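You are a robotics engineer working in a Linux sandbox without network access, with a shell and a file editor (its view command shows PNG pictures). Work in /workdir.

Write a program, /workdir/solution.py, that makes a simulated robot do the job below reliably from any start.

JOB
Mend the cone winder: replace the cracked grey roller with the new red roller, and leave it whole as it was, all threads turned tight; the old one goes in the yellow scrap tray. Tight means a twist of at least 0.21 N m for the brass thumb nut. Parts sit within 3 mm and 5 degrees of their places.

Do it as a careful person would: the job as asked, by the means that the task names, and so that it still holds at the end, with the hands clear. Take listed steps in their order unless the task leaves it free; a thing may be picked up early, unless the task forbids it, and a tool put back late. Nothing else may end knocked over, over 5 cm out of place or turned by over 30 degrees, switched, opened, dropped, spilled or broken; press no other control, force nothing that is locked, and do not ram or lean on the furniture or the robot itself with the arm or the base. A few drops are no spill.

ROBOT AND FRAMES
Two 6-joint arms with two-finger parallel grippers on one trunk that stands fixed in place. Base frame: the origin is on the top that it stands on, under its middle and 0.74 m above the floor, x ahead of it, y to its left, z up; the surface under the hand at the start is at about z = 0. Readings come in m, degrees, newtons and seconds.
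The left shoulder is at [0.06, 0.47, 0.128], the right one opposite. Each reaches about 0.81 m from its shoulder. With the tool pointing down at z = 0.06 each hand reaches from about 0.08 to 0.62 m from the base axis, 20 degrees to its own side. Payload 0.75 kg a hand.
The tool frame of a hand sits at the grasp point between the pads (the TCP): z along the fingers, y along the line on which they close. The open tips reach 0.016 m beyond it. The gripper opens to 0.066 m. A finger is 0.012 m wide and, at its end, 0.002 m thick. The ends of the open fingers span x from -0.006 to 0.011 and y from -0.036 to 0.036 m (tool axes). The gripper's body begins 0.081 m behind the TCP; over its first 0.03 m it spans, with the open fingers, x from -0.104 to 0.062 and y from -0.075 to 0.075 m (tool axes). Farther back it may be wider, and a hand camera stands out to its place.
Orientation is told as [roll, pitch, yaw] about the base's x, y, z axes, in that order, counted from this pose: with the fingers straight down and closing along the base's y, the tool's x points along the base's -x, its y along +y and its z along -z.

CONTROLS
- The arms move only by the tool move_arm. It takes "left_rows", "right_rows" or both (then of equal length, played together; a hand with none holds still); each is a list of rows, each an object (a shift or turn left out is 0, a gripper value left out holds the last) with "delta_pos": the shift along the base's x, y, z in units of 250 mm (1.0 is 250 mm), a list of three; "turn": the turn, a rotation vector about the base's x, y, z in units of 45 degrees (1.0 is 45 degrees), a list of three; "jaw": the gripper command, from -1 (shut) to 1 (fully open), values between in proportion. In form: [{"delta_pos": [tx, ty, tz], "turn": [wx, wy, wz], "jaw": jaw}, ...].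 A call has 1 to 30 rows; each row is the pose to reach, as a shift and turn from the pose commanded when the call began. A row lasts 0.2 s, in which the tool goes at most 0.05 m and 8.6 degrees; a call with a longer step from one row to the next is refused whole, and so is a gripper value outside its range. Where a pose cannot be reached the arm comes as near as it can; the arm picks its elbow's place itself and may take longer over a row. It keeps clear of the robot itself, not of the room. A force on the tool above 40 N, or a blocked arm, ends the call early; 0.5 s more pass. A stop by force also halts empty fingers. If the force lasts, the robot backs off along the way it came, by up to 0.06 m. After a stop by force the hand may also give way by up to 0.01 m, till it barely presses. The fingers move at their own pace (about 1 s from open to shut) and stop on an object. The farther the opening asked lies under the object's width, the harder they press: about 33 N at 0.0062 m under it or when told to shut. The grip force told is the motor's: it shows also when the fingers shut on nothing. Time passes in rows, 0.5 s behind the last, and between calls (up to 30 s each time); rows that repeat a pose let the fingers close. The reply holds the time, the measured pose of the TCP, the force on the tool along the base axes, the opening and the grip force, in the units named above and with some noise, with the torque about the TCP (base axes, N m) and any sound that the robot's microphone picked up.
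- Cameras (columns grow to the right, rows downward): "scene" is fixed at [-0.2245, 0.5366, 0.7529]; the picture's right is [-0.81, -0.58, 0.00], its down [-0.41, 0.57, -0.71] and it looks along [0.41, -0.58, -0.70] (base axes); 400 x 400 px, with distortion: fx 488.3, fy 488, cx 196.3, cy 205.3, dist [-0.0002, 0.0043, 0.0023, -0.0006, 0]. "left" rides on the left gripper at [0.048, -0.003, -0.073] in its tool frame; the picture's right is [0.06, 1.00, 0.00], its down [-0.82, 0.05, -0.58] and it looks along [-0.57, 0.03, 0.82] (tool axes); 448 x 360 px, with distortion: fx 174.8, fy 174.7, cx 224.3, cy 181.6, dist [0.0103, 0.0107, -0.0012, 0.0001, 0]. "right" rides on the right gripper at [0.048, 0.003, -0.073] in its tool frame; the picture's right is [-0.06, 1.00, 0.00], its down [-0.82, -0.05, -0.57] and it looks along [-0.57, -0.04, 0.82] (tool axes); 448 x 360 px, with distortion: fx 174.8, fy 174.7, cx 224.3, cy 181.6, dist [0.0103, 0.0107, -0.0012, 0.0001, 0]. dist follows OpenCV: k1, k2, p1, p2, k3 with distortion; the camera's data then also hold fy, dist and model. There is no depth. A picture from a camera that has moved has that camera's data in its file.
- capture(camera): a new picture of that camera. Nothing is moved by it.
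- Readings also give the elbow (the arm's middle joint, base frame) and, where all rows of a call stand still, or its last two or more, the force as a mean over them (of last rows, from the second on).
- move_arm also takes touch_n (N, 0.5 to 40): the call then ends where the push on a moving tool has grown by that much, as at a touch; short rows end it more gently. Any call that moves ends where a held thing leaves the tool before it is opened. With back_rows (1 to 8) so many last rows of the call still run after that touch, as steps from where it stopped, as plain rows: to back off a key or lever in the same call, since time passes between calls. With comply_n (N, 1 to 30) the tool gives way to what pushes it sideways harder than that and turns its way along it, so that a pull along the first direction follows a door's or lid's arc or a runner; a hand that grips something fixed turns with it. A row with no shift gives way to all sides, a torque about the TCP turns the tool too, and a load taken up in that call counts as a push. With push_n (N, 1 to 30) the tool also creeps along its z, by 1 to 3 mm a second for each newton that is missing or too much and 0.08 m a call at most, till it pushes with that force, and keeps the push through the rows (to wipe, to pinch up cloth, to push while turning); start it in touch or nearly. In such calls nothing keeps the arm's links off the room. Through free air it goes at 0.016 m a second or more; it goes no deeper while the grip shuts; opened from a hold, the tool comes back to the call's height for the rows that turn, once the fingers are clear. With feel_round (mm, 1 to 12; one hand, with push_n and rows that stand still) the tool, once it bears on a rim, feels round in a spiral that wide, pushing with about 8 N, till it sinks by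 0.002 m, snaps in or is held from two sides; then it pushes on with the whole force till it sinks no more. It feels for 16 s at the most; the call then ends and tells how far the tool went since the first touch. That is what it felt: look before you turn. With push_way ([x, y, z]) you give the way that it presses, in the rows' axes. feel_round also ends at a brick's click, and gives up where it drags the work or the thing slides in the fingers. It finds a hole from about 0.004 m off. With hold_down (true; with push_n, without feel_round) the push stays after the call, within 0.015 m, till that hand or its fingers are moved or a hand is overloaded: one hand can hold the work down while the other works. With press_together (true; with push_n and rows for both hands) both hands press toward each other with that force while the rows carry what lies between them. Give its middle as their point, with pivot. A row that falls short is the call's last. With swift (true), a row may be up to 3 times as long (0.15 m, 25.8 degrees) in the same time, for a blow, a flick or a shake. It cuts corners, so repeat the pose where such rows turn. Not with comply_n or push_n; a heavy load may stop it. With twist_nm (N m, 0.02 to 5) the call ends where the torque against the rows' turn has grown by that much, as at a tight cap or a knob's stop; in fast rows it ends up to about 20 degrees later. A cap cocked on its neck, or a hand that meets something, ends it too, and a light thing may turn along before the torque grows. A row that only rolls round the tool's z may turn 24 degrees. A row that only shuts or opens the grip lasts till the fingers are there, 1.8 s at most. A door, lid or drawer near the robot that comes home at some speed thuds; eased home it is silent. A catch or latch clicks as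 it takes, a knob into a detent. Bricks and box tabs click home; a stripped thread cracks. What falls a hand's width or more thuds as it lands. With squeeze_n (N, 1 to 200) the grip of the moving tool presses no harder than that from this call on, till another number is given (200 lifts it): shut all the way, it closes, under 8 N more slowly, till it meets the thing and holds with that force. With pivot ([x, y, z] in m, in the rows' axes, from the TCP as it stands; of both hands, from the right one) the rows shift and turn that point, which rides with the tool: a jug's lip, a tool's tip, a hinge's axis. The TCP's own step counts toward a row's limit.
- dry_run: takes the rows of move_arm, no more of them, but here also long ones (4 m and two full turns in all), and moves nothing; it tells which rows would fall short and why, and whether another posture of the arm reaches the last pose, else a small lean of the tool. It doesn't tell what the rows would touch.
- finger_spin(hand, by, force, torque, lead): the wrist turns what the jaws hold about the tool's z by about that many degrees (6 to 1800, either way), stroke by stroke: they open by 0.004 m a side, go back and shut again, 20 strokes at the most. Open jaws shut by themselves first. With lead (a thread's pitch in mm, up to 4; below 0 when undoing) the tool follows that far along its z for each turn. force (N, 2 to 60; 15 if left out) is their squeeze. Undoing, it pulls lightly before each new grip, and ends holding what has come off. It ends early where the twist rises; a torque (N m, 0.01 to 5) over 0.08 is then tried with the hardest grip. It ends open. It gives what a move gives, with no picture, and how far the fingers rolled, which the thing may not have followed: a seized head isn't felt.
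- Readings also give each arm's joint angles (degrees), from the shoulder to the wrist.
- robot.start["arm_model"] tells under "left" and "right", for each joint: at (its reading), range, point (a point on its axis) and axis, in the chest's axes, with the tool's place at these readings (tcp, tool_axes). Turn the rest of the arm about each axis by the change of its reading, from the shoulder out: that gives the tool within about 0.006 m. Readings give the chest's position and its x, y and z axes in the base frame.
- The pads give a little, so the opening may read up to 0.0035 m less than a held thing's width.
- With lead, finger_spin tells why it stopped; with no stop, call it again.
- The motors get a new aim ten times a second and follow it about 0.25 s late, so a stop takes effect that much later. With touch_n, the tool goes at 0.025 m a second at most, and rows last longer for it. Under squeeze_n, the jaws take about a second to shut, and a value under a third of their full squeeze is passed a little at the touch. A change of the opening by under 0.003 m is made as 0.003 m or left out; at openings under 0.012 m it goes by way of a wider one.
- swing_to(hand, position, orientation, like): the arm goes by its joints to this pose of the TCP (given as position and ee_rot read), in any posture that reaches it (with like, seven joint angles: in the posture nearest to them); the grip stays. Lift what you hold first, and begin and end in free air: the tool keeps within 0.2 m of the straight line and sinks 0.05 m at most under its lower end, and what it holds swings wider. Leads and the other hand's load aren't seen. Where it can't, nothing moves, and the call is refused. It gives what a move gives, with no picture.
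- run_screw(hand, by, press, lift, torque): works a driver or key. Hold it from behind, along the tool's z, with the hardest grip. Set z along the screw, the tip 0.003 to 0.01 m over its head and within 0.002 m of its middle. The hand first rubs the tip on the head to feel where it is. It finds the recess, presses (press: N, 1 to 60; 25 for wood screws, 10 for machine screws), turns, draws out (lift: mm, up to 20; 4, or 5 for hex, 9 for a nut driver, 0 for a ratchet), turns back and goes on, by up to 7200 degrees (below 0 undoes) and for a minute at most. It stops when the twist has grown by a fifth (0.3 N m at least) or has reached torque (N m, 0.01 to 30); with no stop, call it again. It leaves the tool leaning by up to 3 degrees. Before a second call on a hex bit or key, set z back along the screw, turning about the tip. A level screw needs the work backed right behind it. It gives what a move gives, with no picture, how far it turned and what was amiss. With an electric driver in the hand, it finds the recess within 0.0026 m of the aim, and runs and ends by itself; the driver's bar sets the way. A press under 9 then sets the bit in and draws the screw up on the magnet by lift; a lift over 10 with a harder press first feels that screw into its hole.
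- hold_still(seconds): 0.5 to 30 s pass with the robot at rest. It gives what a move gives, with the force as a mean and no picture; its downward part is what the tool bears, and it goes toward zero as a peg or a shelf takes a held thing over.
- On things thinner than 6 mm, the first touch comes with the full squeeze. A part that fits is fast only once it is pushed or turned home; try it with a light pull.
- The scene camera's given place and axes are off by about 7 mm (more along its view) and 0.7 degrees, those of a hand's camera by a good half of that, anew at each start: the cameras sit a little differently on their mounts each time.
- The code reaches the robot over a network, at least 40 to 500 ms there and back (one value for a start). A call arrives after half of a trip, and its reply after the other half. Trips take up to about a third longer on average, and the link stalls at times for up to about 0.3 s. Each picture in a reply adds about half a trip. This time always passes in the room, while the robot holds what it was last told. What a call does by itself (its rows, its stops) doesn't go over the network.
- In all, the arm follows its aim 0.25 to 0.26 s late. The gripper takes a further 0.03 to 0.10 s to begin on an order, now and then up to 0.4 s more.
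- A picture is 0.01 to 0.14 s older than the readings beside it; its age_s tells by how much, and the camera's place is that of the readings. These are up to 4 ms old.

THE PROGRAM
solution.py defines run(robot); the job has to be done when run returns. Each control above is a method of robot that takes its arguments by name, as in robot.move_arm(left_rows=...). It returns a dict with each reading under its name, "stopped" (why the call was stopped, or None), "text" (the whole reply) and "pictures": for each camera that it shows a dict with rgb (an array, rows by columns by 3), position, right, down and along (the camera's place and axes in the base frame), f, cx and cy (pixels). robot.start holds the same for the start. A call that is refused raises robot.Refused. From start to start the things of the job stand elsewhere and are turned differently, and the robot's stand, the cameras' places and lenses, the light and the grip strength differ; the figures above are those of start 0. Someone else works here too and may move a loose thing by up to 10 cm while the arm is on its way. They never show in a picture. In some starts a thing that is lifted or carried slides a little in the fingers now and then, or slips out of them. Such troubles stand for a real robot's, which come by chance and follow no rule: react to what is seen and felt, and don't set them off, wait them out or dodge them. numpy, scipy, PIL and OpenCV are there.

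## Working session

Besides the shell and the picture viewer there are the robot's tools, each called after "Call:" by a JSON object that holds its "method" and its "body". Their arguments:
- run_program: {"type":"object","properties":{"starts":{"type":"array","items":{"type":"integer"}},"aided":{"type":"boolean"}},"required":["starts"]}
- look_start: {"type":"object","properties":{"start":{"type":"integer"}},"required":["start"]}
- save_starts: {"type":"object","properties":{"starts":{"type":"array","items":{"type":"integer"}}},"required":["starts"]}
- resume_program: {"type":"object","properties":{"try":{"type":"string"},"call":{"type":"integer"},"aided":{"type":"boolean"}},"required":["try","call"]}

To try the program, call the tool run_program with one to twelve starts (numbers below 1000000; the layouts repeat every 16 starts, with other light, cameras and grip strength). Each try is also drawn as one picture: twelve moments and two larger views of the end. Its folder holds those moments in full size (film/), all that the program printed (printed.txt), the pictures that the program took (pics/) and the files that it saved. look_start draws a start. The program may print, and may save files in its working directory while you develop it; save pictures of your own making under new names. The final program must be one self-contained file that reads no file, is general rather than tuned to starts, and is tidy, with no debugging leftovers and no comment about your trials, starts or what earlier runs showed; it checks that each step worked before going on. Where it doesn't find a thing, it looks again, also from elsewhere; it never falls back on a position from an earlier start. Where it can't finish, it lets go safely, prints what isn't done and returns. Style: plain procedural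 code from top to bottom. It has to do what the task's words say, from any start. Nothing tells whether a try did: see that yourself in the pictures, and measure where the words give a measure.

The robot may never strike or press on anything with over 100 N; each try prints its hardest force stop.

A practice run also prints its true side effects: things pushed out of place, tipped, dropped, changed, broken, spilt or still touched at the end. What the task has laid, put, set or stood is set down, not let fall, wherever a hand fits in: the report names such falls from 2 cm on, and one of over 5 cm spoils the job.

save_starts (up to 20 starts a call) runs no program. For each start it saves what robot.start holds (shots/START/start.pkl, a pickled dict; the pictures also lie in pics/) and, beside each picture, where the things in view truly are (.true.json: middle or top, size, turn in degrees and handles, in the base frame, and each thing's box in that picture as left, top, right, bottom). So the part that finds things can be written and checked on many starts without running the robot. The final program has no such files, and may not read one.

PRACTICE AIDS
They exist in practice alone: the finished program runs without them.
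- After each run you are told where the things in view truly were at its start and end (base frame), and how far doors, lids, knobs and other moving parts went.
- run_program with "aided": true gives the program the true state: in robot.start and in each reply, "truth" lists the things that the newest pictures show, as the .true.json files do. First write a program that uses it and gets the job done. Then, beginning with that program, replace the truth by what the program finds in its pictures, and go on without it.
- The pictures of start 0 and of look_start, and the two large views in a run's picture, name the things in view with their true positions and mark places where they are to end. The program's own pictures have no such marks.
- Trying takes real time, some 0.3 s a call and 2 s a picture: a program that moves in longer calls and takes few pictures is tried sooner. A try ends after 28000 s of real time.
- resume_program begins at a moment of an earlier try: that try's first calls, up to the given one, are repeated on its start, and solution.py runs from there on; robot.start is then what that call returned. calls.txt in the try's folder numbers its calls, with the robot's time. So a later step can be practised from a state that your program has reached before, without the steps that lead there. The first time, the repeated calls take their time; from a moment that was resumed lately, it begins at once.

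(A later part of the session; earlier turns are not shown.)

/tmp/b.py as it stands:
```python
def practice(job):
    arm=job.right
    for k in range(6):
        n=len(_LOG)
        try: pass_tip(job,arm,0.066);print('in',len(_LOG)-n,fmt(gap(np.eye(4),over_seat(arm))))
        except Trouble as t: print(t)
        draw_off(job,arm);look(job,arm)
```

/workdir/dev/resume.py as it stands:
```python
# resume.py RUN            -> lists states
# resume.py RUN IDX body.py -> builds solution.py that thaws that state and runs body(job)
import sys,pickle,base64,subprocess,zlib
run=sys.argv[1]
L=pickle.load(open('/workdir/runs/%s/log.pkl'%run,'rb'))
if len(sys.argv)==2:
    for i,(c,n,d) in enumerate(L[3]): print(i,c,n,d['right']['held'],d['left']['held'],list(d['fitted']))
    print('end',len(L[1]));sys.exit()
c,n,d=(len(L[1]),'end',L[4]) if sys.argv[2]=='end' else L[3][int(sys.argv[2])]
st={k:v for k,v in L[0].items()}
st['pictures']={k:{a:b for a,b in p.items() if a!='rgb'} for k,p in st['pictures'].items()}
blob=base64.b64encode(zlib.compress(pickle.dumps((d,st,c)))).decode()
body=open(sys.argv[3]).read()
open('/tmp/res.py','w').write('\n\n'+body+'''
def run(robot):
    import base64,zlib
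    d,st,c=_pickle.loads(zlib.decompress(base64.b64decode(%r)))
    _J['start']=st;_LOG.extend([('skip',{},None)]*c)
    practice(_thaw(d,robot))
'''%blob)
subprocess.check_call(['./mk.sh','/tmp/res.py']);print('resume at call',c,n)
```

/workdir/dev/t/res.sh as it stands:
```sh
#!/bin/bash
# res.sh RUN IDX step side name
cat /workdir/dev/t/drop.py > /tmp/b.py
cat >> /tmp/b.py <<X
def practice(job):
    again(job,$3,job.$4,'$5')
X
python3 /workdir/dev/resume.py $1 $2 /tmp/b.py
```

```bash
cd /workdir && cat src/d_model.py src/e_cal.py; cat dev/hooks.py dev/t/drop.py dev/t/faults.py
```

```text
# ---------------------------------------------------------------- shapes, in mm
# The winder's frame lies on the table under the roller's pin, its x toward the yarn guide, its y along the bar.

ANY = "any"
BLUE = (0.0, -1.0, 1.0)
WARM = (0.7, 0.0, -0.7)
RED = (0.7, -0.7, 0.0)
YELLOW = (0.4, 0.3, -0.7)
DARK = (-0.3, -0.3, -0.3)


def body(low, high, tone=None, edges="tbs", reach=99, hides=True):
    """A convex body between two rings of corners; one without a tone only hides what lies behind it."""
    return SimpleNamespace(low=low * MM, high=high * MM, tone=tone, edges=edges, reach=reach, hides=hides)


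def cone(x, y, r0, z0, r1, z1, *args, **kwargs):
    angle = np.arange(36) * 10 * DEG
    rings = [np.c_[x + r * np.cos(angle), y + r * np.sin(angle), z + 0 * angle] for r, z in ((r0, z0), (r1, z1))]
    return body(*rings, *args, **kwargs)


def rim(x, y, r, z, tone, reach=99):
    return cone(x, y, r, z - 0.02, r, z, tone, "tb", reach, False)


def slab(x0, x1, y0, y1, z0, z1, round_by, *args, **kwargs):
    r = round_by
    corners = []
    for k, centre in enumerate([(x1 - r, y1 - r), (x0 + r, y1 - r), (x0 + r, y0 + r), (x1 - r, y0 + r)]):
        angle = (k + np.linspace(0, 1, 7 if r > 3 else 2)) * np.pi / 2
        corners.append(centre + r * np.c_[np.cos(angle), np.sin(angle)])
    corners = np.vstack(corners)
    return body(*[np.c_[corners, np.full(len(corners), z)] for z in (z0, z1)], *args, **kwargs)


def placed(bodies, pose, reach=99):
    """The bodies at this pose; their edges count only once a fit is within reach pixels."""
    return [SimpleNamespace(**{**vars(b), "low": apply(pose, b.low), "high": apply(pose, b.high),
                               "reach": min(b.reach, reach)}) for b in bodies]


def roller_shape(tone):
    return [rim(0, 0, 4.35, 48, DARK, 5), rim(0, 0, 8, 48, ANY, 5), cone(0, 0, 8, 16, 8, 48, ANY, "s", 3),
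            cone(0, 0, 20, 0, 20, 16, tone)]


CORE = [rim(0, 0, 4.55, 85, DARK, 5), rim(0, 0, 11.55, 85, ANY), cone(0, 0, 23, 0, 13.2, 83, ANY, "sb")]
NUT = [rim(0, 0, 3.35, 15, DARK, 3), rim(0, 0, 13.75, 15, ANY), cone(0, 0, 13.75, 3.5, 13.75, 15, ANY, "b", 2)]
UPTURNED_NUT = NUT[:1] + placed(NUT[1:], shift(0, 0, -3.5 * MM))
ROLLER_SIDE = [cone(0, 0, 20, 0, 20, 16, ANY), cone(0, 0, 8, 16, 8, 48, ANY, "ts")]
BAR = [rim(0, 0, 8.8, 8, ANY, 3), rim(47, 0, 3.8, 8, ANY, 2), rim(-47, 0, 3.8, 8, ANY, 2),
       slab(-60.7, 60.7, -12.75, 12.75, 0.2, 7.9, 0.2, ANY)]
TRAY = [slab(-67, 67, -67, 67, 2, 25, 12, YELLOW)]
GUIDE = [slab(69, 73, 11, 33, 82, 103, 1), cone(71, 22, 2, 19, 2, 85), cone(71, 22, 6, 14, 6, 19)]
BASE = [cone(0, 47, 9, 14, 8, 40), cone(0, -47, 9, 14, 8, 40), cone(-110, 0, 7, 32, 7, 68),
        cone(-73, 0, 52, 28.4, 52, 31.5, WARM), slab(16.35, 76.3, -42.05, -28.05, 13.98, 14, 0.1, WARM, hides=False),
        slab(-137, 81.7, -64.25, 64.25, 3.9, 13.05, 15.6, BLUE)]

# A finger's gripping face: x of its two long edges at the tip, how they spread behind it, and the tip's z.
FINGER = SimpleNamespace(far=-2.5 * MM, near=8.2 * MM, spread=0.303, tip=17.5 * MM, back=0.7 * MM, taper=0.06)


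ROUND, BOTH_WAYS, ONE_WAY = 0.0, np.pi, 2 * np.pi  # the turn after which a thing looks the same again


def form(shape, hold, width, period=ROUND, aside=2.5):
    """A part as it rests: the height at which the pads take it, how far off the wrist's axis, and the opening."""
    return SimpleNamespace(shape=shape, hold=hold * MM, width=width * MM, period=period, aside=aside * MM)


def lying(shape, tilt, at, width, period=ONE_WAY):
    """The form of a part that has fallen toward x and is taken this far up its axis."""
    tilted = placed(shape, frame(turn([0, tilt * DEG, 0])) @ shift(0, 0, -at * MM))
    height = -corners_of(*tilted)[:, 2].min()
    return form(placed(tilted, shift(0, 0, height)), height / MM + 3, width, period)


FORMS = {
    "core": form(CORE, 54, 34.7),
    "far nut": form(NUT, 14.5, 26.4, aside=0),
    "near nut": form(NUT, 14.5, 26.4, aside=0),
    "bar": form(BAR, 10.5, 25.2, BOTH_WAYS),
    "grey roller": form(roller_shape(ANY), 38, 15.0),
    "red roller": form(roller_shape(RED), 38, 15.0),
    "lying core": lying([cone(0, 0, 23, 0, 13, 85, ANY)], 96.7, 45, 36.5),
    "upturned nut": form(UPTURNED_NUT, 13, 26.4),
    "nut on its rim": lying([cone(0, 0, 13.5, 0, 13.5, 11.5, ANY)], 90, 5.75, 26.4, BOTH_WAYS),
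    "roller on its rim": lying(ROLLER_SIDE, 90, 10, 39),
    "lying roller": lying(ROLLER_SIDE, 110.6, 10, 39),
}


def part(seat, tips, hue, falls):
    return SimpleNamespace(seat=seat, tips=np.array(tips) * MM, hue=hue, falls=falls)


# Each part: its foot's place on the winder (turned as the hand comes), the heights of the tips that it has to pass on
# its way down, its hue, and the forms that it may have after a fall.
PARTS = {
    "core": part(flat(0, 0, 180 * DEG, 0.056), [98, 66], (0.05, 0.08), ["lying core"]),
    "far nut": part(flat(0, 0.047, 90 * DEG, 0.048), [58], (0.31, 1.0), ["upturned nut", "nut on its rim"]),
    "near nut": part(flat(0, -0.047, 90 * DEG, 0.048), [58], (0.31, 1.0), ["upturned nut", "nut on its rim"]),
    "bar": part(flat(0, 0, 90 * DEG, 0.040), [66, 58, 48], (0.05, 0.06), []),
    "grey roller": part(flat(0, 0, 180 * DEG, 0.018), [98], (0.08, 0.12), ["roller on its rim", "lying roller"]),
    "red roller": part(flat(0, 0, 180 * DEG, 0.018), [98], (1.0, 0.25), ["roller on its rim", "lying roller"]),
}
PAD = (0, 0, 0.008)  # the middle of the pads' grip, in the tool's frame


def grip_on(name, lean=0.0):
    """The pose in the tool's frame in which a form is taken."""
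    return inverse(shift(0, 0, FORMS[name].hold) @ down(0, lean) @ shift(-FORMS[name].aside, 0, -PAD[2]))


def winder_bodies(fitted, before=None, reach=0):
    """The winder with parts at these lifts over their seats, front to back; with before, only what hides that part."""
    roller = any("roller" in name for name in fitted)
    posts = [cone(0, y, 3, 48 if "bar" in fitted else 40, 3, 58) for y in (47, -47)]
    pin = [cone(0, 0, 4, 66, 4, 98), cone(0, 0, 8, 48, 8, 66)] if roller else [cone(0, 0, 4, 18, 4, 98)]
    bodies = list(GUIDE)
    for name, each in PARTS.items():
        bodies += {"far nut": pin, "bar": posts}.get(name, [])
        if name == before:
            return bodies
        if name in fitted:
            bodies += placed(FORMS[name].shape, raised(each.seat, fitted[name]), reach)
    return bodies + BASE


def finger_hulls(width):
    def section(side, z, x0, x1, thick):
        return [[x, side * (width / 2 + y * MM), z * MM] for x in (x0 * MM, x1 * MM) for y in (0, thick)]

    hulls = []
    for side in (-1, 1):
        hulls.append(np.array(section(side, 17.5, -2.5, 9, 3) + section(side, -50, -23, 30, 33)))
        hulls.append(np.array(section(side, -45, -21, 36, 36) + section(side, -66, -42, 36, 36)))
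    return hulls


def finger_edges(width):
    """Points on the edges of both gripping faces, and the edges' directions."""
    f = FINGER
    points, tangents = [], []
    for side in (-1, 1):
        far, near = np.linspace(3, 58, 22) * MM, np.linspace(3, 38, 16) * MM
        across = f.far + (f.near - f.far) * np.linspace(0.2, 0.8, 6)
        for x, behind, tangent in [(f.far - f.spread * far, far, [-f.spread, 0, -1]),
                                   (f.near + f.spread * near, near, [-f.spread, 0, 1]),
                                   (across, 0 * across, [-1, 0, 0])]:
            points.append(np.c_[x, side * (width / 2 + f.back + f.taper * behind), f.tip - behind])
            tangents.append(np.tile(side * np.array(tangent), (len(x), 1)))
    return np.vstack(points), np.vstack(tangents)


# ---------------------------------------------------------------- calibration

def fit_fingers(arm, views):
    """Finds where the camera sits on the hand from the fingers' edges; gives that and its information."""
    steps = np.arange(-13, 13.1, 1.0) * MM
    grid = np.stack(np.meshgrid(steps, steps, steps), -1).reshape(-1, 3)
    score = -0.02 * (grid ** 2).sum(1) / (8 * MM) ** 2
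    for view in views:
        points, tangents = finger_edges(view.width)
        normals = edge_normals(view, arm.mount, points, tangents)[1]
        light = cv2.GaussianBlur(np.log(view.image.mean(2) + 20), (0, 0), 1.2)
        pixels = project(view, arm.mount, points[None] - grid[:, None])
        slope = sum(sample(cv2.Sobel(light, -1, 1 - k, k), pixels) * normals[:, k] for k in (0, 1))
        score += np.clip(slope / 0.4, -0.3, 1).mean(1) / len(views)
    x = np.r_[grid[score.argmax()], 0, 0, 0]
    for reach in (3, 2, 2):
        founds = []
        for view in views:
            points, tangents = finger_edges(view.width)
            pixels, normals = edge_normals(view, moved(arm.mount, x), points, tangents)
            offset, strength = find_edges(view, pixels, normals, DARK, reach)
            keep = (strength > 0.06) & (np.abs(pixels - [224, 180]) < [218, 174]).all(1)
            founds.append(np.c_[points, pixels + offset[:, None] * normals, normals][keep])

        def misses(y):
            each = [edge_misses(v, moved(arm.mount, y), found) for v, found in zip(views, founds)]
            return np.concatenate(each) / np.sqrt(len(views))

        x, info = solve(misses, x, CAL_SIGMA[:6], soft=0.4 / np.sqrt(len(views)), rounds=2)
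    return x, info


def calibrate(arm, views, fits, fingers):
    """Solves for the arm's calibration from sightings of the winder; gives the winder's pose and each misfit."""
    slack = np.diag(np.r_[[0.4 * MM] * 3, [0.12 * DEG] * 3] ** 2)
    sights = []
    for view, found in zip(views, fits):
        seen = inverse(view.camera) @ found.pose
        spread = np.linalg.inv(found.info + np.eye(6)) + slack
        sights.append((view, seen, np.linalg.cholesky(np.linalg.inv(spread)).T))
    mount, mount_info = fingers
    mount_root = np.linalg.cholesky(np.linalg.inv(
        np.linalg.inv(mount_info + np.eye(6)) + np.diag(np.r_[[0.5 * MM] * 3, [0.2 * DEG] * 3] ** 2))).T

    def misses(x):
        out = [mount_root @ (x[:6] - mount)]
        for view, seen, root in sights:
            camera = forward(arm, view.q + bend(x, view.torque))[0] @ true_mount(arm, x)
            out.append(root @ gap(np.eye(4), inverse(flat(*x[18:])) @ camera @ seen))
        return np.concatenate(out)

    rough = [*fits[-1].pose[:2, 3], yaw_of(fits[-1].pose)]
    x = np.r_[mount, arm.cal[6:], rough]
    sigma, mean = np.r_[CAL_SIGMA, 1, 1, 1], np.r_[CAL_MEAN, rough]
    x = solve(misses, x, sigma, mean, rounds=2)[0]
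    x = solve(misses, x, sigma, mean, soft=3, rounds=2)[0]
    arm.cal = x[:18]
    arm.pose = true_pose(arm, arm.q)
    return flat(*x[18:]), np.linalg.norm(misses(x).reshape(-1, 6), axis=1)




# ======== development hooks (not part of the final program)
import pickle as _pickle, time as _time, traceback as _tb, copy as _copy
_LOG=[];_FITS=[];_STATES=[];_J={};_DEPTH=[0]
class _Proxy:
    def __init__(s,r): s._r=r;s.start=r.start;s.Refused=r.Refused
    def __getattr__(s,n):
        f=getattr(s._r,n)
        def g(**k):
            try: r=f(**k)
            except s._r.Refused as e:
                print('REFUSED',n,e);_LOG.append((n,k,e.args));raise
            _LOG.append((n,k,r))
            extra=[l for l in r['text'].split('\n') if l and not l.startswith(('clock','left_','right_','chest','taken','stops so far')) and 'joints allow' not in l and 'stops so far' not in l]
            if (r.get('stopped') or extra) and n!='dry_run': _say('!! %s t=%s stopped=%s %s'%(n,r.get('clock'),r.get('stopped'),' | '.join(extra)[:300]))
            return r
        return g
np.set_printoptions(precision=2,suppress=True,linewidth=200)
_OUT=[]
def _say(s):
    line='%4d %s%s'%(len(_LOG),' '*_DEPTH[0],s);_OUT.append(line)
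    if s.startswith(('XX','!!')) and 'torque grew' not in s and not ('out of reach' in s and sum('out of reach' in o for o in _OUT)>3): print(line[:150])
def fmt(e): return '[%s | %s]'%(' '.join('%.1f'%v for v in e[:3]*1e3),' '.join('%.1f'%v for v in e[3:]/DEG))
_fit=fit
def fit(view,bodies,guess,sigma,mask,*a,**k):
    f=_fit(view,bodies,guess,sigma,mask,*a,**k)
    n=[i+1 for i,l in enumerate(_LOG) if l[0]=='capture' and any(p is view.picture for p in l[2]['pictures'].values())]
    found,_=match_edges(view,bodies,f.pose,mask,2);cam=inverse(f.pose)@view.camera
    _FITS.append(dict(call=n[0] if n else 0,uv=project(view,cam,found[:,:3]),miss=edge_misses(view,cam,found),share=f.share,count=f.count,pose=f.pose,guess=guess,camera=view.camera,tool=view.tool,width=view.width,nb=len(bodies),fitted=dict(_J['job'].fitted) if _J else None,sigma=sigma))
    return f
def _last(): F=_FITS[-1];return 'f%d %.2f/%d'%(len(_FITS)-1,F['share'],F['count'])
def _arm(a):
    r=a.reply;n=a.name
    return 'w %.1f F %s b %.1f Tz %.2f'%(a.width*1e3,np.round(r[n+'_contact_force']).astype(int),support(a),r[n+'_ft_torque'][2])
def _freeze(job):
    d={k:v for k,v in vars(job).items() if k not in('left','right')}
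    for n in('left','right'): d[n]={k:v for k,v in vars(getattr(job,n)).items() if k not in('robot',)}
    return _copy.deepcopy(d)
def _wrap(name,after=None,head=False):
    if name not in globals(): return
    f=globals()[name]
    def g(*a,**k):
        if a and hasattr(a[0],'fitted'): _J['job']=a[0]
        if head:
            _say('%s %s'%(name,[x for x in a if isinstance(x,str)] or ''));_DEPTH[0]+=1
            if _J: _STATES.append((len(_LOG),name,_freeze(_J['job'])))
        try: r=f(*a,**k)
        except Trouble as t:
            if not hasattr(t,'told'): t.told=1;_say('XX %s: %s'%(name,t))
            raise
        finally:
            if head: _DEPTH[0]-=1
        if after:
            s=after(r,*a,**k)
            if s: _say(s)
        return r
    g.__name__=name;globals()[name]=g
def _look(r,job,arm,*a,**k):
    s='look %s W %s'%(_last(),fmt(np.r_[arm.winder[:3,3],Rotation.from_matrix(arm.winder[:3,:3]).as_euler('xyz')]))
    if arm.held:
        F=_FITS[-2];s+=' held %.2f/%d grip %s seat %s'%(F['share'],F['count'],fmt(gap(np.eye(4),inverse(grip_on(arm.held))@arm.grip)),fmt(gap(np.eye(4),inverse(arm.winder@PARTS[arm.held].seat)@arm.pose@arm.grip)))
    return s
for _n in 'choose_spots screw_on lay_on_turning_spot close_in give_up take_off unscrew set_down take_from_table put_on run_down pass_tip draw_off locate retire tighten recover park scrap refit prepare'.split(): _wrap(_n,head=True)
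_wrap('look',_look)
_wrap('slide',lambda r,arm,goal,point=(0,0,0),*a,**k:'slide %s %s %s'%(r,fmt(miss_at(arm.pose,goal,point)),_arm(arm)))
_wrap('settle',lambda r,arm,goal,point=(0,0,0),*a,**k:'settle %s %s'%(r,fmt(miss_at(arm.pose,goal,point))) if not r or len(a)<3 else None)
_wrap('survey',lambda r,job,arm:'survey %s %s mount %s zeros %s shares %s'%(r,arm.name,fmt(arm.cal[:6]),arm.cal[6:12]/DEG,[round(F['share'],2) for F in _FITS[-8:]]))
_wrap('seat_offset',lambda r,job,arm,name,lifts:'seat %s %s %s'%(name,_last(),r is not None and fmt(r)))
def _loose(r,job,arm,view,name,near,radius,*a):
    idx=[k for k,F in enumerate(_FITS) if F['call']==_FITS[-1]['call']]
    def tag(p):
        k=[k for k in idx if _FITS[k]['pose'] is p];return 'f%d %.2f/%d'%(k[0],_FITS[k[0]]['share'],_FITS[k[0]]['count']) if k else ''
    top=sorted(idx,key=lambda k:-_FITS[k]['share']*min(_FITS[k]['count'],30))[:2]
    return 'loose %s %s'%('; '.join('%s %s %d %s'%(k,(p[:3,3]*1e3).round().astype(int),round(yaw_of(p)/DEG),tag(p)) for k,p in r[:2]),'' if r else 'none, best '+str(['%s %s'%(tag(_FITS[k]['pose']),(_FITS[k]['pose'][:3,3]*1e3).round().astype(int)) for k in top]))
_wrap('see_loose',_loose)
_wrap('reach_for',lambda r,*a:'no reach' if r is None else 'reach yaw %.0f tilt %.0f'%(yaw_of(r)/DEG,np.arccos(min(1,-r[2,2]))/DEG) if abs(abs(yaw_of(r))-90*DEG)>5*DEG or r[2,2]>-0.99 else None)
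_wrap('go_over',lambda r,job,arm,goal:'carried at %.0f'%(1e3*lowest(arm,arm.pose)) if arm.held else None)
_wrap('choose_spots',lambda r,job,arm:'spots %s'%{k:v[:2,3] for k,v in job.spots.items()})
_wrap('check_place',lambda r,job,arm,name:'stands %s %s'%(_last(),fmt(gap(_FITS[-1]['guess'],_FITS[-1]['pose']))))
_wrap('take_from_table',lambda r,job,arm,name:'took %s %s grip %s w %.1f'%(arm.held,_last(),fmt(gap(np.eye(4),inverse(grip_on(arm.held))@arm.grip)),arm.width*1e3))
_wrap('dip',lambda r,arm,depth:'dip %.1f -> %s %s'%(depth*1e3,fmt(gap(np.eye(4),over_seat(arm))),_arm(arm)))
_wrap('nudge',lambda r,arm,goal,point=None,rise=None,**k:'step Tz %.2f w %.1f %s'%(arm.reply[arm.name+'_ft_torque'][2],arm.width*1e3,fmt(gap(np.eye(4),over_seat(arm)))) if arm.held and _STATES and _STATES[-1][1]=='tighten' else None)
def _roll(r,arm,by,**k):
    name=arm.held;rel=inverse(arm.winder@PARTS[name].seat)@arm.pose@grip_on(name)
    if abs(by)<10*DEG: return 'step Tz %.2f w %.1f'%(arm.reply[arm.name+'_ft_torque'][2],arm.width*1e3)
    return 'roll %s %s %s'%(r,fmt(gap(np.eye(4),rel)),_arm(arm))
_wrap('roll',_roll)
STEPS=[(t,globals().get(s.__name__,s),a,b) for t,s,a,b in STEPS]
def _thaw(d,robot):
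    job=SimpleNamespace(**d)
    for n in('left','right'): setattr(job,n,SimpleNamespace(robot=robot,**d[n]))
    _J['job']=job
    return job
_SENDS=[];_send=send
def send(arm,path,plays,**k):
    q0,p0=arm.q,arm.play.copy();r=_send(arm,path,plays,**k)
    _SENDS.append((len(_LOG),arm.name,q0,path[-1],p0,plays[-1],arm.q,arm.effort,arm.tied,arm.width,support(arm),arm.pose));return r
_run=run
def run(robot):
    t=_time.process_time()
    try: _run(_Proxy(robot))
    except Exception as e: print('EXC',repr(e),[(f.name,f.lineno) for f in _tb.extract_tb(e.__traceback__) if f.name!='g'])
    finally:
        open('trace.txt','w').write('\n'.join(_OUT)+'\n')
        _pickle.dump((_J.get('start',robot.start),_LOG,_FITS,_STATES,_freeze(_J['job']) if _J else None,_SENDS),open('log.pkl','wb'));print('cpu',round(_time.process_time()-t,1),'calls',len(_LOG),'pics',sum(l[0]=='capture' for l in _LOG))
def drop_at(job,arm,name,x,y,yaw,lean,h):
    fetch(job,arm,name)
    goal=at_height(arm,shift(x,y,0.1)@down(yaw*DEG,lean*DEG),h)
    go_over(job,arm,goal);move(arm,goal)
    set_jaw(arm,OPEN);arm.robot.hold_still(seconds=1.5)
    print('dropped',name,x,y,yaw,lean,h,len(_LOG))
def again(job,step,arm,name):
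    for attempt in range(2):
        try:
            recover(job,arm,name);step(job,arm,name);print('OK',name,len(_LOG));return True
        except (Trouble,arm.robot.Refused) as t: print('Trouble',t)
    return False


# test aid: lets go of a carried part at a random moment
_send0=send;_F={'rng':None,'n':{}}
_P={'core':0.04,'far nut':0.04,'near nut':0.04,'bar':0.04,'grey roller':0.05,'red roller':0.07}
def send(arm,path,plays,**k):
    if _F['rng'] is None: _F['rng']=np.random.default_rng(int(abs(arm.robot.start['pictures']['scene']['position'][0])*1e7)+len(_LOG))
    rng=_F['rng'];name=arm.held
    if name in _P and not (arm.tied and 'nut' in name) and holds(arm) and _F['n'].get(name,0)<1:
        length=np.linalg.norm(gap(arm.pose,true_pose(arm,path[-1]))[:3])
        if rng.random()<_P[name]*(0.12+length/0.06):
            _F['n'][name]=1;m=int(rng.integers(1,len(path)+1))
            _send0(arm,path[:m],plays[:m],**k)
            _say('!! DROP %s at %s'%(name,((arm.pose@arm.grip)[:3,3]*1e3).round()))
            set_jaw(arm,arm.width+0.008);set_jaw(arm,0)
            return False
    return _send0(arm,path,plays,**k)
```

```bash
cd /workdir && dev/t/res.sh 045_start3 15 park right "near nut" && ls runs | tail -3
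```

```text
resume at call 398 recover
045_start3
045_start7
045_start8
```

Call:
{"method": "resume_program", "body": {"try": "045_start3", "call": 398}}

```text
start 3: the program ran to its end; ended at 927 s after 80 calls; force stops 0; side effects: none; picture: runs/046_start3/film.png
truly, at the start (base frame, m): blue winder base middle [0.145, -0.065, 0.052], turned -83.0 degrees; crank wheel middle [0.139, -0.02, 0.043], turned -83.0 degrees; new red roller middle [0.142, -0.283, 0.03], turned -106.0 degrees; bridge bar middle [0.148, -0.092, 0.044], turned -83.0 degrees; cream winding core middle [0.148, -0.092, 0.099], turned -83.0 degrees; brass thumb nut middle [0.102, -0.098, 0.055], turned -83.0 degrees; brass thumb nut middle [0.195, -0.086, 0.055], turned -83.0 degrees; cracked grey roller middle [0.148, -0.092, 0.042], turned -83.0 degrees; scrap top [0.11, 0.284, 0.004], turned -77.0 degrees; blue towel middle [0.29, 0.516, 0.026], its own corners [[0.234, 0.43, 0.009], [0.267, 0.485, 0.001], [0.325, 0.6, 0.001], [0.23, 0.48, 0.014]], 16% lying open; spares board middle [0.142, -0.283, 0.003], turned -106.0 degrees; cone winder leaflet middle [0.427, 0.015, 0.133], turned -81.0 degrees; yellow scrap tray middle [0.11, 0.284, 0.013], turned -77.0 degrees
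truly, at the end (base frame, m): blue winder base middle [0.145, -0.065, 0.052], turned -82.0 degrees; crank wheel middle [0.139, -0.02, 0.043], turned -82.0 degrees; new red roller middle [0.142, -0.283, 0.03], turned -106.0 degrees; bridge bar middle [0.149, -0.092, 0.044], turned -82.0 degrees; cream winding core middle [0.387, -0.574, 0.043], turned -91.0 degrees; brass thumb nut middle [0.351, -0.496, 0.008], turned -160.0 degrees; brass thumb nut middle [0.294, -0.495, 0.008], turned -115.0 degrees; cracked grey roller middle [0.149, -0.092, 0.042], turned -83.0 degrees; scrap top [0.11, 0.284, 0.004], turned -77.0 degrees; blue towel middle [0.29, 0.516, 0.026], its own corners [[0.234, 0.43, 0.009], [0.267, 0.485, 0.001], [0.325, 0.6, 0.001], [0.23, 0.48, 0.014]], 16% lying open; yellow scrap tray middle [0.11, 0.284, 0.013], turned -77.0 degrees; spares board middle [0.142, -0.283, 0.003], turned -106.0 degrees; cone winder leaflet middle [0.427, 0.015, 0.133], turned -81.0 degrees
OK near nut 478
cpu 11.6 calls 478 pics 17
```

```bash
cd /workdir && cat runs/046_start3/trace.txt | cut -c1-170 | head -50; dev/t/res.sh 045_start10 42 refit right "red roller"
```

```text
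 398 recover ['near nut']
 402  look f0 0.68/187 W [146.4 -87.1 0.0 | 0.1 0.3 -80.8]
 404  look f1 0.73/210 W [146.4 -87.1 -0.0 | 0.1 0.3 -80.9]
 404  seat near nut f4 0.13/11 False
 404 park ['near nut']
 404  take_from_table ['near nut']
 404   locate ['near nut']
 404    close_in ['near nut']
 406     loose near nut [ 130 -186    4] 0 f6 0.65/34; near nut [ 130 -186    4] 40 f5 0.63/33 
 407     reach yaw 90 tilt 15
 410     loose near nut [ 129 -188    3] -1 f100 0.62/50; near nut [ 129 -189    3] 0 f101 0.62/50 
 411     reach yaw 90 tilt 15
 413     loose  none, best ['f213 0.58/57 [ 124 -189   12]', 'f288 0.56/29 [ 123 -172   27]']
 416    loose upturned nut [ 130 -185    4] 0 f308 0.72/29; near nut [ 130 -185    3] -1 f289 0.72/29 
 416    close_in ['near nut']
 418     loose near nut [ 129 -186    4] 0 f379 0.67/29; near nut [ 129 -186    4] 0 f380 0.67/29 
 419     reach yaw 90 tilt 15
 422     loose near nut [ 129 -188    2] 0 f472 0.64/51; near nut [ 128 -189    3] 0 f473 0.63/52 
 423     reach yaw 90 tilt 15
 425     loose upturned nut [ 128 -185    9] -4 f603 0.69/65 
 426   reach yaw 106 tilt 30
 430   slide True [0.1 1.3 0.3 | -0.1 -0.2 -0.2] w 42.5 F [1 1 7] b 0.0 Tz 0.22
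 431   settle True [0.1 0.0 0.4 | -0.1 0.1 0.1]
 434  took upturned nut f661 0.48/41 grip [-1.3 0.0 0.4 | 0.1 6.6 0.1] w 26.3
 434  lay_on_turning_spot ['near nut']
 434   set_down ['near nut']
 437    carried at 36
 441    slide False [-1.5 -0.6 -17.4 | 0.1 0.5 0.3] w 25.5 F [18 -6  4] b 6.0 Tz 0.00
 443  take_from_table ['near nut']
 443   locate ['near nut']
 443    close_in ['near nut']
 446     loose upturned nut [ 502 -612    2] 91 f676 1.00/50; near nut [ 502 -614    0] 90 f664 0.82/46 
 449     loose near nut [ 502 -611    1] 91 f697 0.98/65; upturned nut [ 502 -611    3] 90 f703 0.94/61 
 452     loose near nut [ 502 -615    3] -1 f729 0.91/80; upturned nut [ 502 -615    7] -1 f735 0.80/70 
 457   slide True [1.2 -0.2 1.2 | -0.0 -0.3 0.4] w 42.2 F [ 1 -1  6] b 0.0 Tz 0.00
 465   settle True [-0.0 0.1 -1.0 | -0.1 -0.1 0.2]
 468  took near nut f761 1.00/74 grip [0.6 0.3 -1.3 | -0.2 -0.0 0.2] w 25.2
 468  set_down ['near nut']
 470   carried at 61
 475   slide False [-0.6 0.1 -12.0 | -0.1 0.4 0.2] w 25.2 F [-11   0   7] b 6.0 Tz 0.03
 478  stands f764 0.48/40 [-0.7 -1.3 6.2 | 1.3 0.4 -0.2]
resume at call 613 recover
```

Call:
{"method": "resume_program", "body": {"try": "045_start10", "call": 613}}

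```text
start 10: the program ran to its end; ended at 1434 s after 93 calls; force stops 0; side effects: none; picture: runs/047_start10/film.png
truly, at the start (base frame, m): blue winder base middle [0.178, 0.034, 0.052], turned -116.0 degrees; crank wheel middle [0.198, 0.075, 0.043], turned -116.0 degrees; new red roller middle [0.105, -0.246, 0.03], turned -79.0 degrees; bridge bar middle [0.166, 0.009, 0.044], turned -116.0 degrees; cream winding core middle [0.166, 0.009, 0.099], turned -116.0 degrees; brass thumb nut middle [0.124, 0.03, 0.055], turned -116.0 degrees; brass thumb nut middle [0.209, -0.011, 0.055], turned -116.0 degrees; cracked grey roller middle [0.166, 0.009, 0.042], turned -116.0 degrees; scrap top [0.214, 0.289, 0.004], turned -100.0 degrees; cone winder leaflet middle [0.434, -0.035, 0.133], turned -93.0 degrees; yellow scrap tray middle [0.214, 0.289, 0.013], turned -100.0 degrees; spares board middle [0.105, -0.246, 0.003], turned -79.0 degrees
truly, at the end (base frame, m): blue winder base middle [0.178, 0.033, 0.052], turned -115.0 degrees; crank wheel middle [0.197, 0.074, 0.043], turned -115.0 degrees; new red roller middle [0.166, 0.009, 0.042], turned -136.0 degrees; bridge bar middle [0.3, -0.624, 0.004], turned -90.0 degrees; cream winding core middle [0.398, -0.559, 0.043], turned -88.0 degrees; brass thumb nut middle [0.3, -0.483, 0.008], turned -112.0 degrees; cracked grey roller middle [0.212, 0.289, 0.028], turned 4.0 degrees; scrap top [0.214, 0.289, 0.004], turned -100.0 degrees; yellow scrap tray middle [0.214, 0.289, 0.013], turned -100.0 degrees; cone winder leaflet middle [0.434, -0.035, 0.133], turned -93.0 degrees; spares board middle [0.096, -0.244, 0.003], turned -78.0 degrees; blue towel middle [0.29, 0.566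, 0.026], its own corners [[0.234, 0.48, 0.009], [0.267, 0.535, 0.001], [0.325, 0.65, 0.001], [0.23, 0.53, 0.014]], 16% lying open
OK red roller 706
cpu 14.8 calls 706 pics 18
```

```bash
cd /workdir && cat dev/pic.py; ls runs/046_start3/pics | head -30; cat runs/047_start10/trace.txt | cut -c1-170 | head -60
```

```text
# pic.py RUN call... : raw pictures (turned 180) side by side
exec(open('/workdir/dev/lib.py').read())
st,LOG,F=load(sys.argv[1]);ps=[]
for c in map(int,sys.argv[2:]):
    while LOG[c-1][0]!='capture': c+=1
    im=np.ascontiguousarray(list(LOG[c-1][2]['pictures'].values())[0]['rgb'][::-1,::-1,::-1]);cv2.putText(im,str(c),(3,14),0,0.5,(255,0,255));ps.append(im)
grid(ps,min(3,len(ps)))
456_right.json
456_right.png
458_right.json
458_right.png
460_right.json
460_right.png
464_right.json
464_right.png
467_right.json
467_right.png
470_right.json
470_right.png
472_right.json
472_right.png
476_right.json
476_right.png
479_right.json
479_right.png
489_right.json
489_right.png
494_right.json
494_right.png
501_right.json
501_right.png
504_right.json
504_right.png
507_right.json
507_right.png
524_right.json
524_right.png
 613 recover ['red roller']
 614 refit ['red roller']
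 614  take_from_table ['red roller']
 614   locate ['red roller']
 614    close_in ['red roller']
 617     loose red roller [ 112 -182    7] 83 f0 0.60/55; red roller [ 112 -182    7] 0 f1 0.58/53 
 620     loose red roller [ 112 -182    6] 0 f32 0.59/58; red roller [ 112 -182    6] 82 f31 0.57/57 
 623     loose  none, best ['f65 0.58/69 [ 112 -182    6]', 'f70 0.58/70 [ 112 -182    7]']
 626    loose red roller [ 112 -182    5] -1 f98 0.63/42; red roller [ 112 -182    5] 0 f97 0.62/41 
 626    close_in ['red roller']
 628     loose red roller [ 113 -183    5] 0 f193 0.88/58; lying roller [ 112 -191   -1] 100 f213 0.86/38 
 629     reach yaw 101 tilt 0
 632     loose red roller [ 113 -183    5] 0 f220 0.85/91; red roller [ 112 -182    7] 1 f221 0.56/61 
 633     reach yaw 101 tilt 0
 635     loose red roller [ 113 -183    5] 0 f251 0.89/116 
 636   reach yaw 101 tilt 0
 640   slide True [0.4 -0.1 0.0 | 0.2 -0.2 -0.3] w 31.0 F [2 2 7] b 0.3 Tz 0.07
 643   settle True [0.1 -0.3 -0.8 | 0.2 -0.1 0.1]
 646  took red roller f283 0.98/107 grip [-11.2 0.1 0.9 | -0.3 15.4 0.1] w 15.0
 646  lay_on_turning_spot ['red roller']
 646   set_down ['red roller']
 649    carried at 33
 656    slide False [-0.4 0.9 -10.6 | 0.6 0.7 0.1] w 14.4 F [12 -8  7] b 4.9 Tz 0.15
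 658  take_from_table ['red roller']
 658   locate ['red roller']
 658    close_in ['red roller']
 661     loose red roller [ 501 -619   -1] 90 f285 0.94/79; red roller [ 501 -619   -1] 0 f286 0.88/74 
 664     loose red roller [ 501 -619   -1] 90 f316 0.94/95; red roller [ 501 -620   -1] 0 f317 0.84/85 
 667     loose red roller [ 500 -620    0] 91 f347 0.89/108; red roller [ 500 -620    0] 1 f348 0.88/107 
 672   slide True [-0.4 0.0 -1.0 | 0.2 0.4 0.1] w 31.0 F [12 -4  2] b 0.3 Tz 0.02
 672   settle True [-0.4 0.0 -1.0 | 0.2 0.4 0.1]
 675  took red roller f379 0.93/84 grip [-0.6 0.4 -0.1 | -0.0 0.1 0.1] w 14.4
 675  put_on 
 678   carried at 103
 679   look f381 0.98/185 W [167.9 7.0 -0.3 | 0.1 0.0 -115.7] held 0.99/88 grip [-0.7 0.3 0.4 | -0.1 -0.1 0.1] seat [-1.3 3.2 86.5 | -0.2 0.9 0.4]
 679   pass_tip 
 680    slide True [0.4 -0.5 -0.2 | 0.2 0.1 0.5] w 14.4 F [ 5 20  1] b -1.2 Tz -0.04
 681    look f383 1.00/168 W [167.9 6.9 -0.3 | 0.1 0.0 -115.7] held 0.94/85 grip [-0.7 0.4 0.4 | -0.0 -0.1 0.1] seat [0.3 0.6 84.2 | -0.2 0.2 -0.5]
 686    settle True [-0.3 0.1 0.7 | 0.2 0.1 0.1]
 687    dip 9.3 -> [-0.0 -0.3 71.9 | -0.3 1.2 -0.1] w 14.4 F [-2 -9 -1] b 0.0 Tz -0.01
 688    look f385 0.99/174 W [168.1 7.2 -0.3 | 0.1 0.0 -115.7] held 0.99/88 grip [-0.7 0.4 0.5 | -0.1 -0.3 0.1] seat [-0.3 -0.1 72.0 | -0.4 1.0 -0.1]
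 700   slide False [0.0 -0.5 -5.6 | -0.5 0.1 0.1] w 14.4 F [ -3 -18   6] b 6.0 Tz 0.00
 701   look f387 1.00/176 W [168.3 7.2 0.7 | 0.2 -0.0 -115.7] held 0.69/61 grip [-0.9 0.3 0.6 | -0.1 0.2 0.1] seat [0.1 0.3 0.7 | 0.3 -0.1 -0.0]
 705  slide True [0.1 -0.0 0.0 | -0.3 0.1 -0.4] w 31.4 F [  0  -1 -10] b -0.7 Tz -0.02
 706  look f388 0.99/183 W [168.0 7.1 0.5 | 0.2 0.0 -115.7]
 706  seat red roller f389 0.95/56 [0.2 0.4 0.2 | -0.1 -0.1 -0.2]
```

```bash
cd /workdir && cat src/c_see.py
```

```text
# ---------------------------------------------------------------- outlines in pictures

def project(view, camera, points):
    pic = view.picture
    local = (np.asarray(points) - camera[:3, 3]) @ camera[:3, :3]
    depth = np.maximum(local[..., 2], MM)
    x, y = np.clip(local[..., 0] / depth, -3, 3), np.clip(local[..., 1] / depth, -3, 3)
    k1, k2, p1, p2, k3 = pic["dist"]
    r = x * x + y * y
    gain = 1 + r * (k1 + r * (k2 + r * k3))
    return np.stack([pic["cx"] + pic["f"] * (x * gain + 2 * p1 * x * y + p2 * (r + 2 * x * x)),
                     pic["cy"] + pic["fy"] * (y * gain + p1 * (r + 2 * y * y) + 2 * p2 * x * y)], -1)


def sample(image, pixels, outside=None):
    pixels = pixels.astype(np.float32)
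    border = cv2.BORDER_REPLICATE if outside is None else cv2.BORDER_CONSTANT
    return cv2.remap(image, pixels[..., 0], pixels[..., 1], cv2.INTER_LINEAR, borderMode=border,
                     borderValue=outside or 0)


def profiles(view, pixels, normals, steps):
    """The colours along each normal, averaged a little along the edge."""
    along = normals[:, ::-1] * [1, -1]
    line = steps[None, :, None] * normals[:, None]
    return sum(sample(view.image, (pixels + side * along)[:, None] + line) for side in (-1, 0, 1)) / 3


def find_edges(view, pixels, normals, tone, reach):
    """How far along each outward normal the tone ends, and how sharply."""
    steps = np.arange(-reach - 3, reach + 3.01, 0.5)
    light = np.log(profiles(view, pixels, normals, steps) + 12)
    slope = 2 * ndimage.gaussian_filter1d(light, 1.6, axis=1, order=1, mode="nearest")
    if tone == ANY:
        slope = np.linalg.norm(slope - 0.6 * slope.mean(2, keepdims=True), axis=2)
    else:
        slope = -slope @ np.array(tone)
    best = np.argmax(slope * np.exp(-0.5 * (steps / (1.2 * reach)) ** 2) * (np.abs(steps) <= reach), axis=1)
    offset, strength = steps[best], slope[np.arange(len(best)), best]
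    for _ in range(2):
        colours = profiles(view, pixels + offset[:, None] * normals, normals, np.arange(-2.5, 2.51, 0.5)) ** 2.2
        outer = colours[:, -2:].mean(1)
        contrast = colours[:, :2].mean(1) - outer
        cover = ((colours[:, 2:-2] - outer[:, None]) * contrast[:, None]).sum((1, 2))
        offset = offset + np.clip(0.5 * cover / ((contrast ** 2).sum(1) + 1e-6) - 1.75, -0.6, 0.6)
    return offset, strength


def corners_of(*bodies):
    return np.vstack([ring for body in bodies for ring in (body.low, body.high)])


def footprint(corners):
    """The outermost of these corners as seen from above, counter-clockwise."""
    return cv2.convexHull(np.float32(corners[:, :2]))[:, 0].astype(float)


def segments(body, eye):
    """The pairs of corners that make up a convex body's outline from this eye."""
    low, high = body.low, body.high
    n = len(low)
    i = np.arange(n)
    j = (i + 1) % n
    up = high.mean(0) - low.mean(0)
    side = (np.cross(low[j] - low, high - low) * (eye - low)).sum(1) > 0
    top, bottom = up @ (eye - high[0]) > 0, up @ (eye - low[0]) < 0
    kinds = {"t": np.c_[i + n, j + n][side != top], "b": np.c_[i, j][side != bottom],
             "s": np.c_[j, j + n][side != side[j]]}
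    return np.vstack([kinds[kind] for kind in body.edges])


def outline(view, camera, body):
    """Evenly spread points of the body's outline, their pixels and outward normals."""
    corners = corners_of(body)
    seen = project(view, camera, corners)
    pairs = segments(body, camera[:3, 3])
    lengths = np.clip(np.linalg.norm(seen[pairs[:, 1]] - seen[pairs[:, 0]], axis=1), 1e-6, 500)
    ends = np.r_[0, np.cumsum(lengths)]
    marks = np.arange(1.25, ends[-1], 2.5)
    k = np.searchsorted(ends, marks) - 1
    a, b = corners[pairs[k, 0]], corners[pairs[k, 1]]
    points = a + (b - a) * ((marks - ends[k]) / lengths[k])[:, None]
    pixels, normals = edge_normals(view, camera, points, b - a)
    inward = ((pixels - project(view, camera, corners.mean(0))) * normals).sum(1) < 0
    normals[inward] *= -1
    return points, pixels, normals


def edge_normals(view, camera, points, tangents):
    pixels = project(view, camera, points)
    normals = (project(view, camera, points + 1e-4 * tangents) - pixels)[:, ::-1] * [-1, 1]
    return pixels, normals / (np.linalg.norm(normals, axis=1)[:, None] + 1e-12)


def cover(mask, view, camera, corners, margin=2):
    hull = cv2.convexHull(np.round(project(view, camera, corners)).astype(np.int32))
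    cv2.fillConvexPoly(mask, hull, 1)
    if margin:
        cv2.polylines(mask, [hull], True, 1, 2 * margin + 1)


def hidden(view, things=(), margin=2):
    """The pixels that the fingers, the picture's rim and these (bodies, pose) pairs hide."""
    mask = np.ones(view.image.shape[:2], np.uint8)
    mask[3:-3, 3:-3] = 0
    if view.tool is not None:
        for corners in finger_hulls(view.width):
            cover(mask, view, view.camera, apply(view.tool, corners), margin)
    for bodies, pose in things:
        for body in bodies:
            cover(mask, view, view.camera, apply(pose, corners_of(body)), margin)
    return mask


def hues_of(view):
    """Each pixel's hue: the logarithms of red over green and of green over blue."""
    return -np.diff(np.log(cv2.GaussianBlur(view.image, (0, 0), 0.6) + 10))


def of_hue(view, hue):
    """The pixels that have this hue, or one that glare has paled."""
    hues, hue = hues_of(view), np.array(hue)
    depth = np.clip(hues @ hue / (hue @ hue), np.interp(view.image.max(2), [130, 240], [0.8, 0.3]), 1.1)
    return np.linalg.norm(hues - depth[..., None] * hue, axis=2) < 0.15 + 0.1 * depth * np.hypot(*hue)


def silhouette(view):
    """The view with all that isn't green table made plain light, which hides glints and shadows."""
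    hues = hues_of(view)
    table = np.median(hues[(hues[..., 0] < -0.05) & (hues[..., 1] > 0)], axis=0)
    light = np.interp(np.linalg.norm(hues - table, axis=2), [0.13, 0.27], [100, 200])
    light = cv2.GaussianBlur(cv2.morphologyEx(np.float32(light), cv2.MORPH_CLOSE, np.ones((3, 3))), (0, 0), 0.7)
    return SimpleNamespace(**{**vars(view), "image": np.dstack([light] * 3)})


def filled_share(view, bodies, pose, mask, pixels):
    """How much of what shows of the bodies is made up of these pixels."""
    inside = np.zeros_like(mask)
    for body in bodies:
        cover(inside, view, view.camera, apply(pose, corners_of(body)), 0)
    inside = inside > mask
    return (inside & pixels).sum() / max(inside.sum(), 1)


def is_free(mask, pixels):
    index = np.clip(np.round(pixels).astype(int), 0, [mask.shape[1] - 1, mask.shape[0] - 1])
    return mask[index[..., 1], index[..., 0]] == 0


def match_edges(view, bodies, pose, mask, reach):
    """Pairs the visible outlines of the bodies, listed front to back, with edges of the picture."""
    camera = inverse(pose) @ view.camera
    mask = mask.copy()
    found = [np.zeros((0, 8))]
    for body in bodies:
        if body.tone is not None and reach <= body.reach:
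            points, pixels, normals = outline(view, camera, body)
            free = is_free(mask, pixels)
            if free.any():
                points, pixels, normals = points[free], pixels[free], normals[free]
                offset, strength = find_edges(view, pixels, normals, body.tone, reach)
                found.append(np.c_[points, pixels + offset[:, None] * normals, normals, strength > 0.025])
        if body.hides:
            cover(mask, view, camera, corners_of(body))
    found = np.vstack(found)
    return found[found[:, 7] > 0, :7], len(found)


def edge_misses(view, camera, found):
    return ((project(view, camera, found[:, :3]) - found[:, 3:5]) * found[:, 5:7]).sum(1)


def fit(view, bodies, guess, sigma, mask, reaches=(8, 5, 3, 2), start=None):
    """Fits a thing's pose to the picture; sigma tells how far it may lie from the guess, in its own axes."""
    x = np.zeros(6) if start is None else gap(np.eye(4), inverse(guess) @ start)
    info, good, count = np.zeros((6, 6)), 0, 0
    for reach in reaches:
        found, count = match_edges(view, bodies, guess @ twist(x), mask, reach)
        if len(found) < 8:
            return SimpleNamespace(pose=guess, info=np.zeros((6, 6)), share=0.0, count=0)
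        noise = max(1.0, reach / 2)

        def misses(y):
            return edge_misses(view, inverse(guess @ twist(y)) @ view.camera, found) / noise

        x, info = solve(misses, x, sigma, soft=0.45, rounds=2)
        good = int((np.abs(misses(x)) * noise < 0.7).sum())
    return SimpleNamespace(pose=guess @ twist(x), info=info, share=good / count, count=good)


def plane_pixels(view, xs, ys, height):
    return project(view, view.camera, np.stack(np.meshgrid(xs, ys, [height], indexing="ij"), -1)[:, :, 0])


def edge_map(view, mask, xs, ys, height, tone):
    """The directions of the edges on a level plane: signed for a tone, else as doubled angles."""
    pixels = plane_pixels(view, xs, ys, height)
    light = cv2.GaussianBlur(np.log(sample(view.image, pixels) + 12), (0, 0), 1.2)
    dx, dy = np.gradient(light, axis=(0, 1))
    if tone == ANY:
        dx, dy = [d - 0.6 * d.mean(2, keepdims=True) for d in (dx, dy)]
        edges = ((dx + 1j * dy) ** 2).sum(2) / ((dx ** 2 + dy ** 2).sum(2) + 0.025 ** 2)
    else:
        edges = -(dx + 1j * dy) @ np.array(tone)
        edges /= np.hypot(np.abs(edges), 0.03)
    return edges * is_free(mask, pixels)


def level_rings(body):
    """The level rings that stand for a body in a search."""
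    if np.ptp(body.high[:, 2]) > MM:
        ring = footprint(corners_of(body))
        return [np.c_[ring, np.full(len(ring), corners_of(body)[:, 2].mean())]]
    return [body.high, body.low] if body.high[0, 2] - body.low[0, 2] > 0.03 else [body.high]


def ring_marks(ring, cell):
    """Evenly spread points of a level ring and its outward normals, as complex numbers."""
    corners = np.r_[ring, ring[:1]] @ [1, 1j, 0]
    ends = np.r_[0, np.cumsum(np.abs(np.diff(corners)))]
    marks = np.arange(cell / 2, ends[-1], cell)
    sides = np.diff(corners)[np.searchsorted(ends, marks) - 1]
    return np.interp(marks, ends, corners), -1j * sides / np.abs(sides)


def search(view, bodies, mask, centre, radius, yaws, cell, count):
    """The upright poses within radius of centre that match the picture's edges best."""
    outlined = [b for b in bodies if b.tone is not None and b.reach > 5]
    half = int(np.hypot(*corners_of(*outlined)[:, :2].T).max() / cell) + 2
    steps = np.arange(-half - int(radius / cell), half + int(radius / cell) + 1) * cell
    xs, ys = centre[0] + steps, centre[1] + steps
    scores = np.zeros((len(yaws), len(steps) - 2 * half, len(steps) - 2 * half))
    for body in outlined:
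        for ring in level_rings(body):
            edges = edge_map(view, mask, xs, ys, centre[2] + ring[0, 2], body.tone)
            points, normals = ring_marks(ring, cell)
            for score, spin in zip(scores, np.exp(1j * np.array(yaws))):
                pattern = np.zeros((2 * half + 1, 2 * half + 1), complex)
                index = np.round(points * spin / cell) + half * (1 + 1j)
                np.add.at(pattern, (index.real.astype(int), index.imag.astype(int)),
                          (normals * spin) ** (2 if body.tone == ANY else 1))
                for part in (np.real, np.imag):
                    score += cv2.matchTemplate(np.float32(part(edges)), np.float32(part(pattern)), cv2.TM_CCORR)
    poses = []
    for _ in range(count):
        k, i, j = np.unravel_index(scores.argmax(), scores.shape)
        poses.append(flat(xs[i + half], ys[j + half], yaws[k], centre[2]))
        scores[:, max(i - 5, 0):i + 6, max(j - 5, 0):j + 6] = -np.inf
    return poses
```

```bash
cd /workdir && cat > /tmp/p.py <<'X'
import cv2,glob,numpy as np
fs=sorted(glob.glob('runs/046_start3/pics/*_right.png'))
print(fs)
ims=[]
for f in fs[-17:][3:]:
    im=cv2.imread(f)[::-1,::-1]
    im=cv2.resize(im[60:260,124:324],(300,300),interpolation=cv2.INTER_CUBIC);cv2.putText(im,f[-13:-10],(3,14),0,0.5,(255,0,255));ims.append(im)
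while len(ims)%5: ims.append(ims[0]*0)
cv2.imwrite('pics/m.png',np.vstack([np.hstack(ims[k:k+5]) for k in range(0,len(ims),5)]))
X
python3 /tmp/p.py
```

```text
['runs/046_start3/pics/456_right.png', 'runs/046_start3/pics/458_right.png', 'runs/046_start3/pics/460_right.png', 'runs/046_start3/pics/464_right.png', 'runs/046_start3/pics/467_right.png', 'runs/046_start3/pics/470_right.png', 'runs/046_start3/pics/472_right.png', 'runs/046_start3/pics/476_right.png', 'runs/046_start3/pics/479_right.png', 'runs/046_start3/pics/489_right.png', 'runs/046_start3/pics/494_right.png', 'runs/046_start3/pics/501_right.png', 'runs/046_start3/pics/504_right.png', 'runs/046_start3/pics/507_right.png', 'runs/046_start3/pics/524_right.png', 'runs/046_start3/pics/528_right.png', 'runs/046_start3/pics/534_right.png']
```

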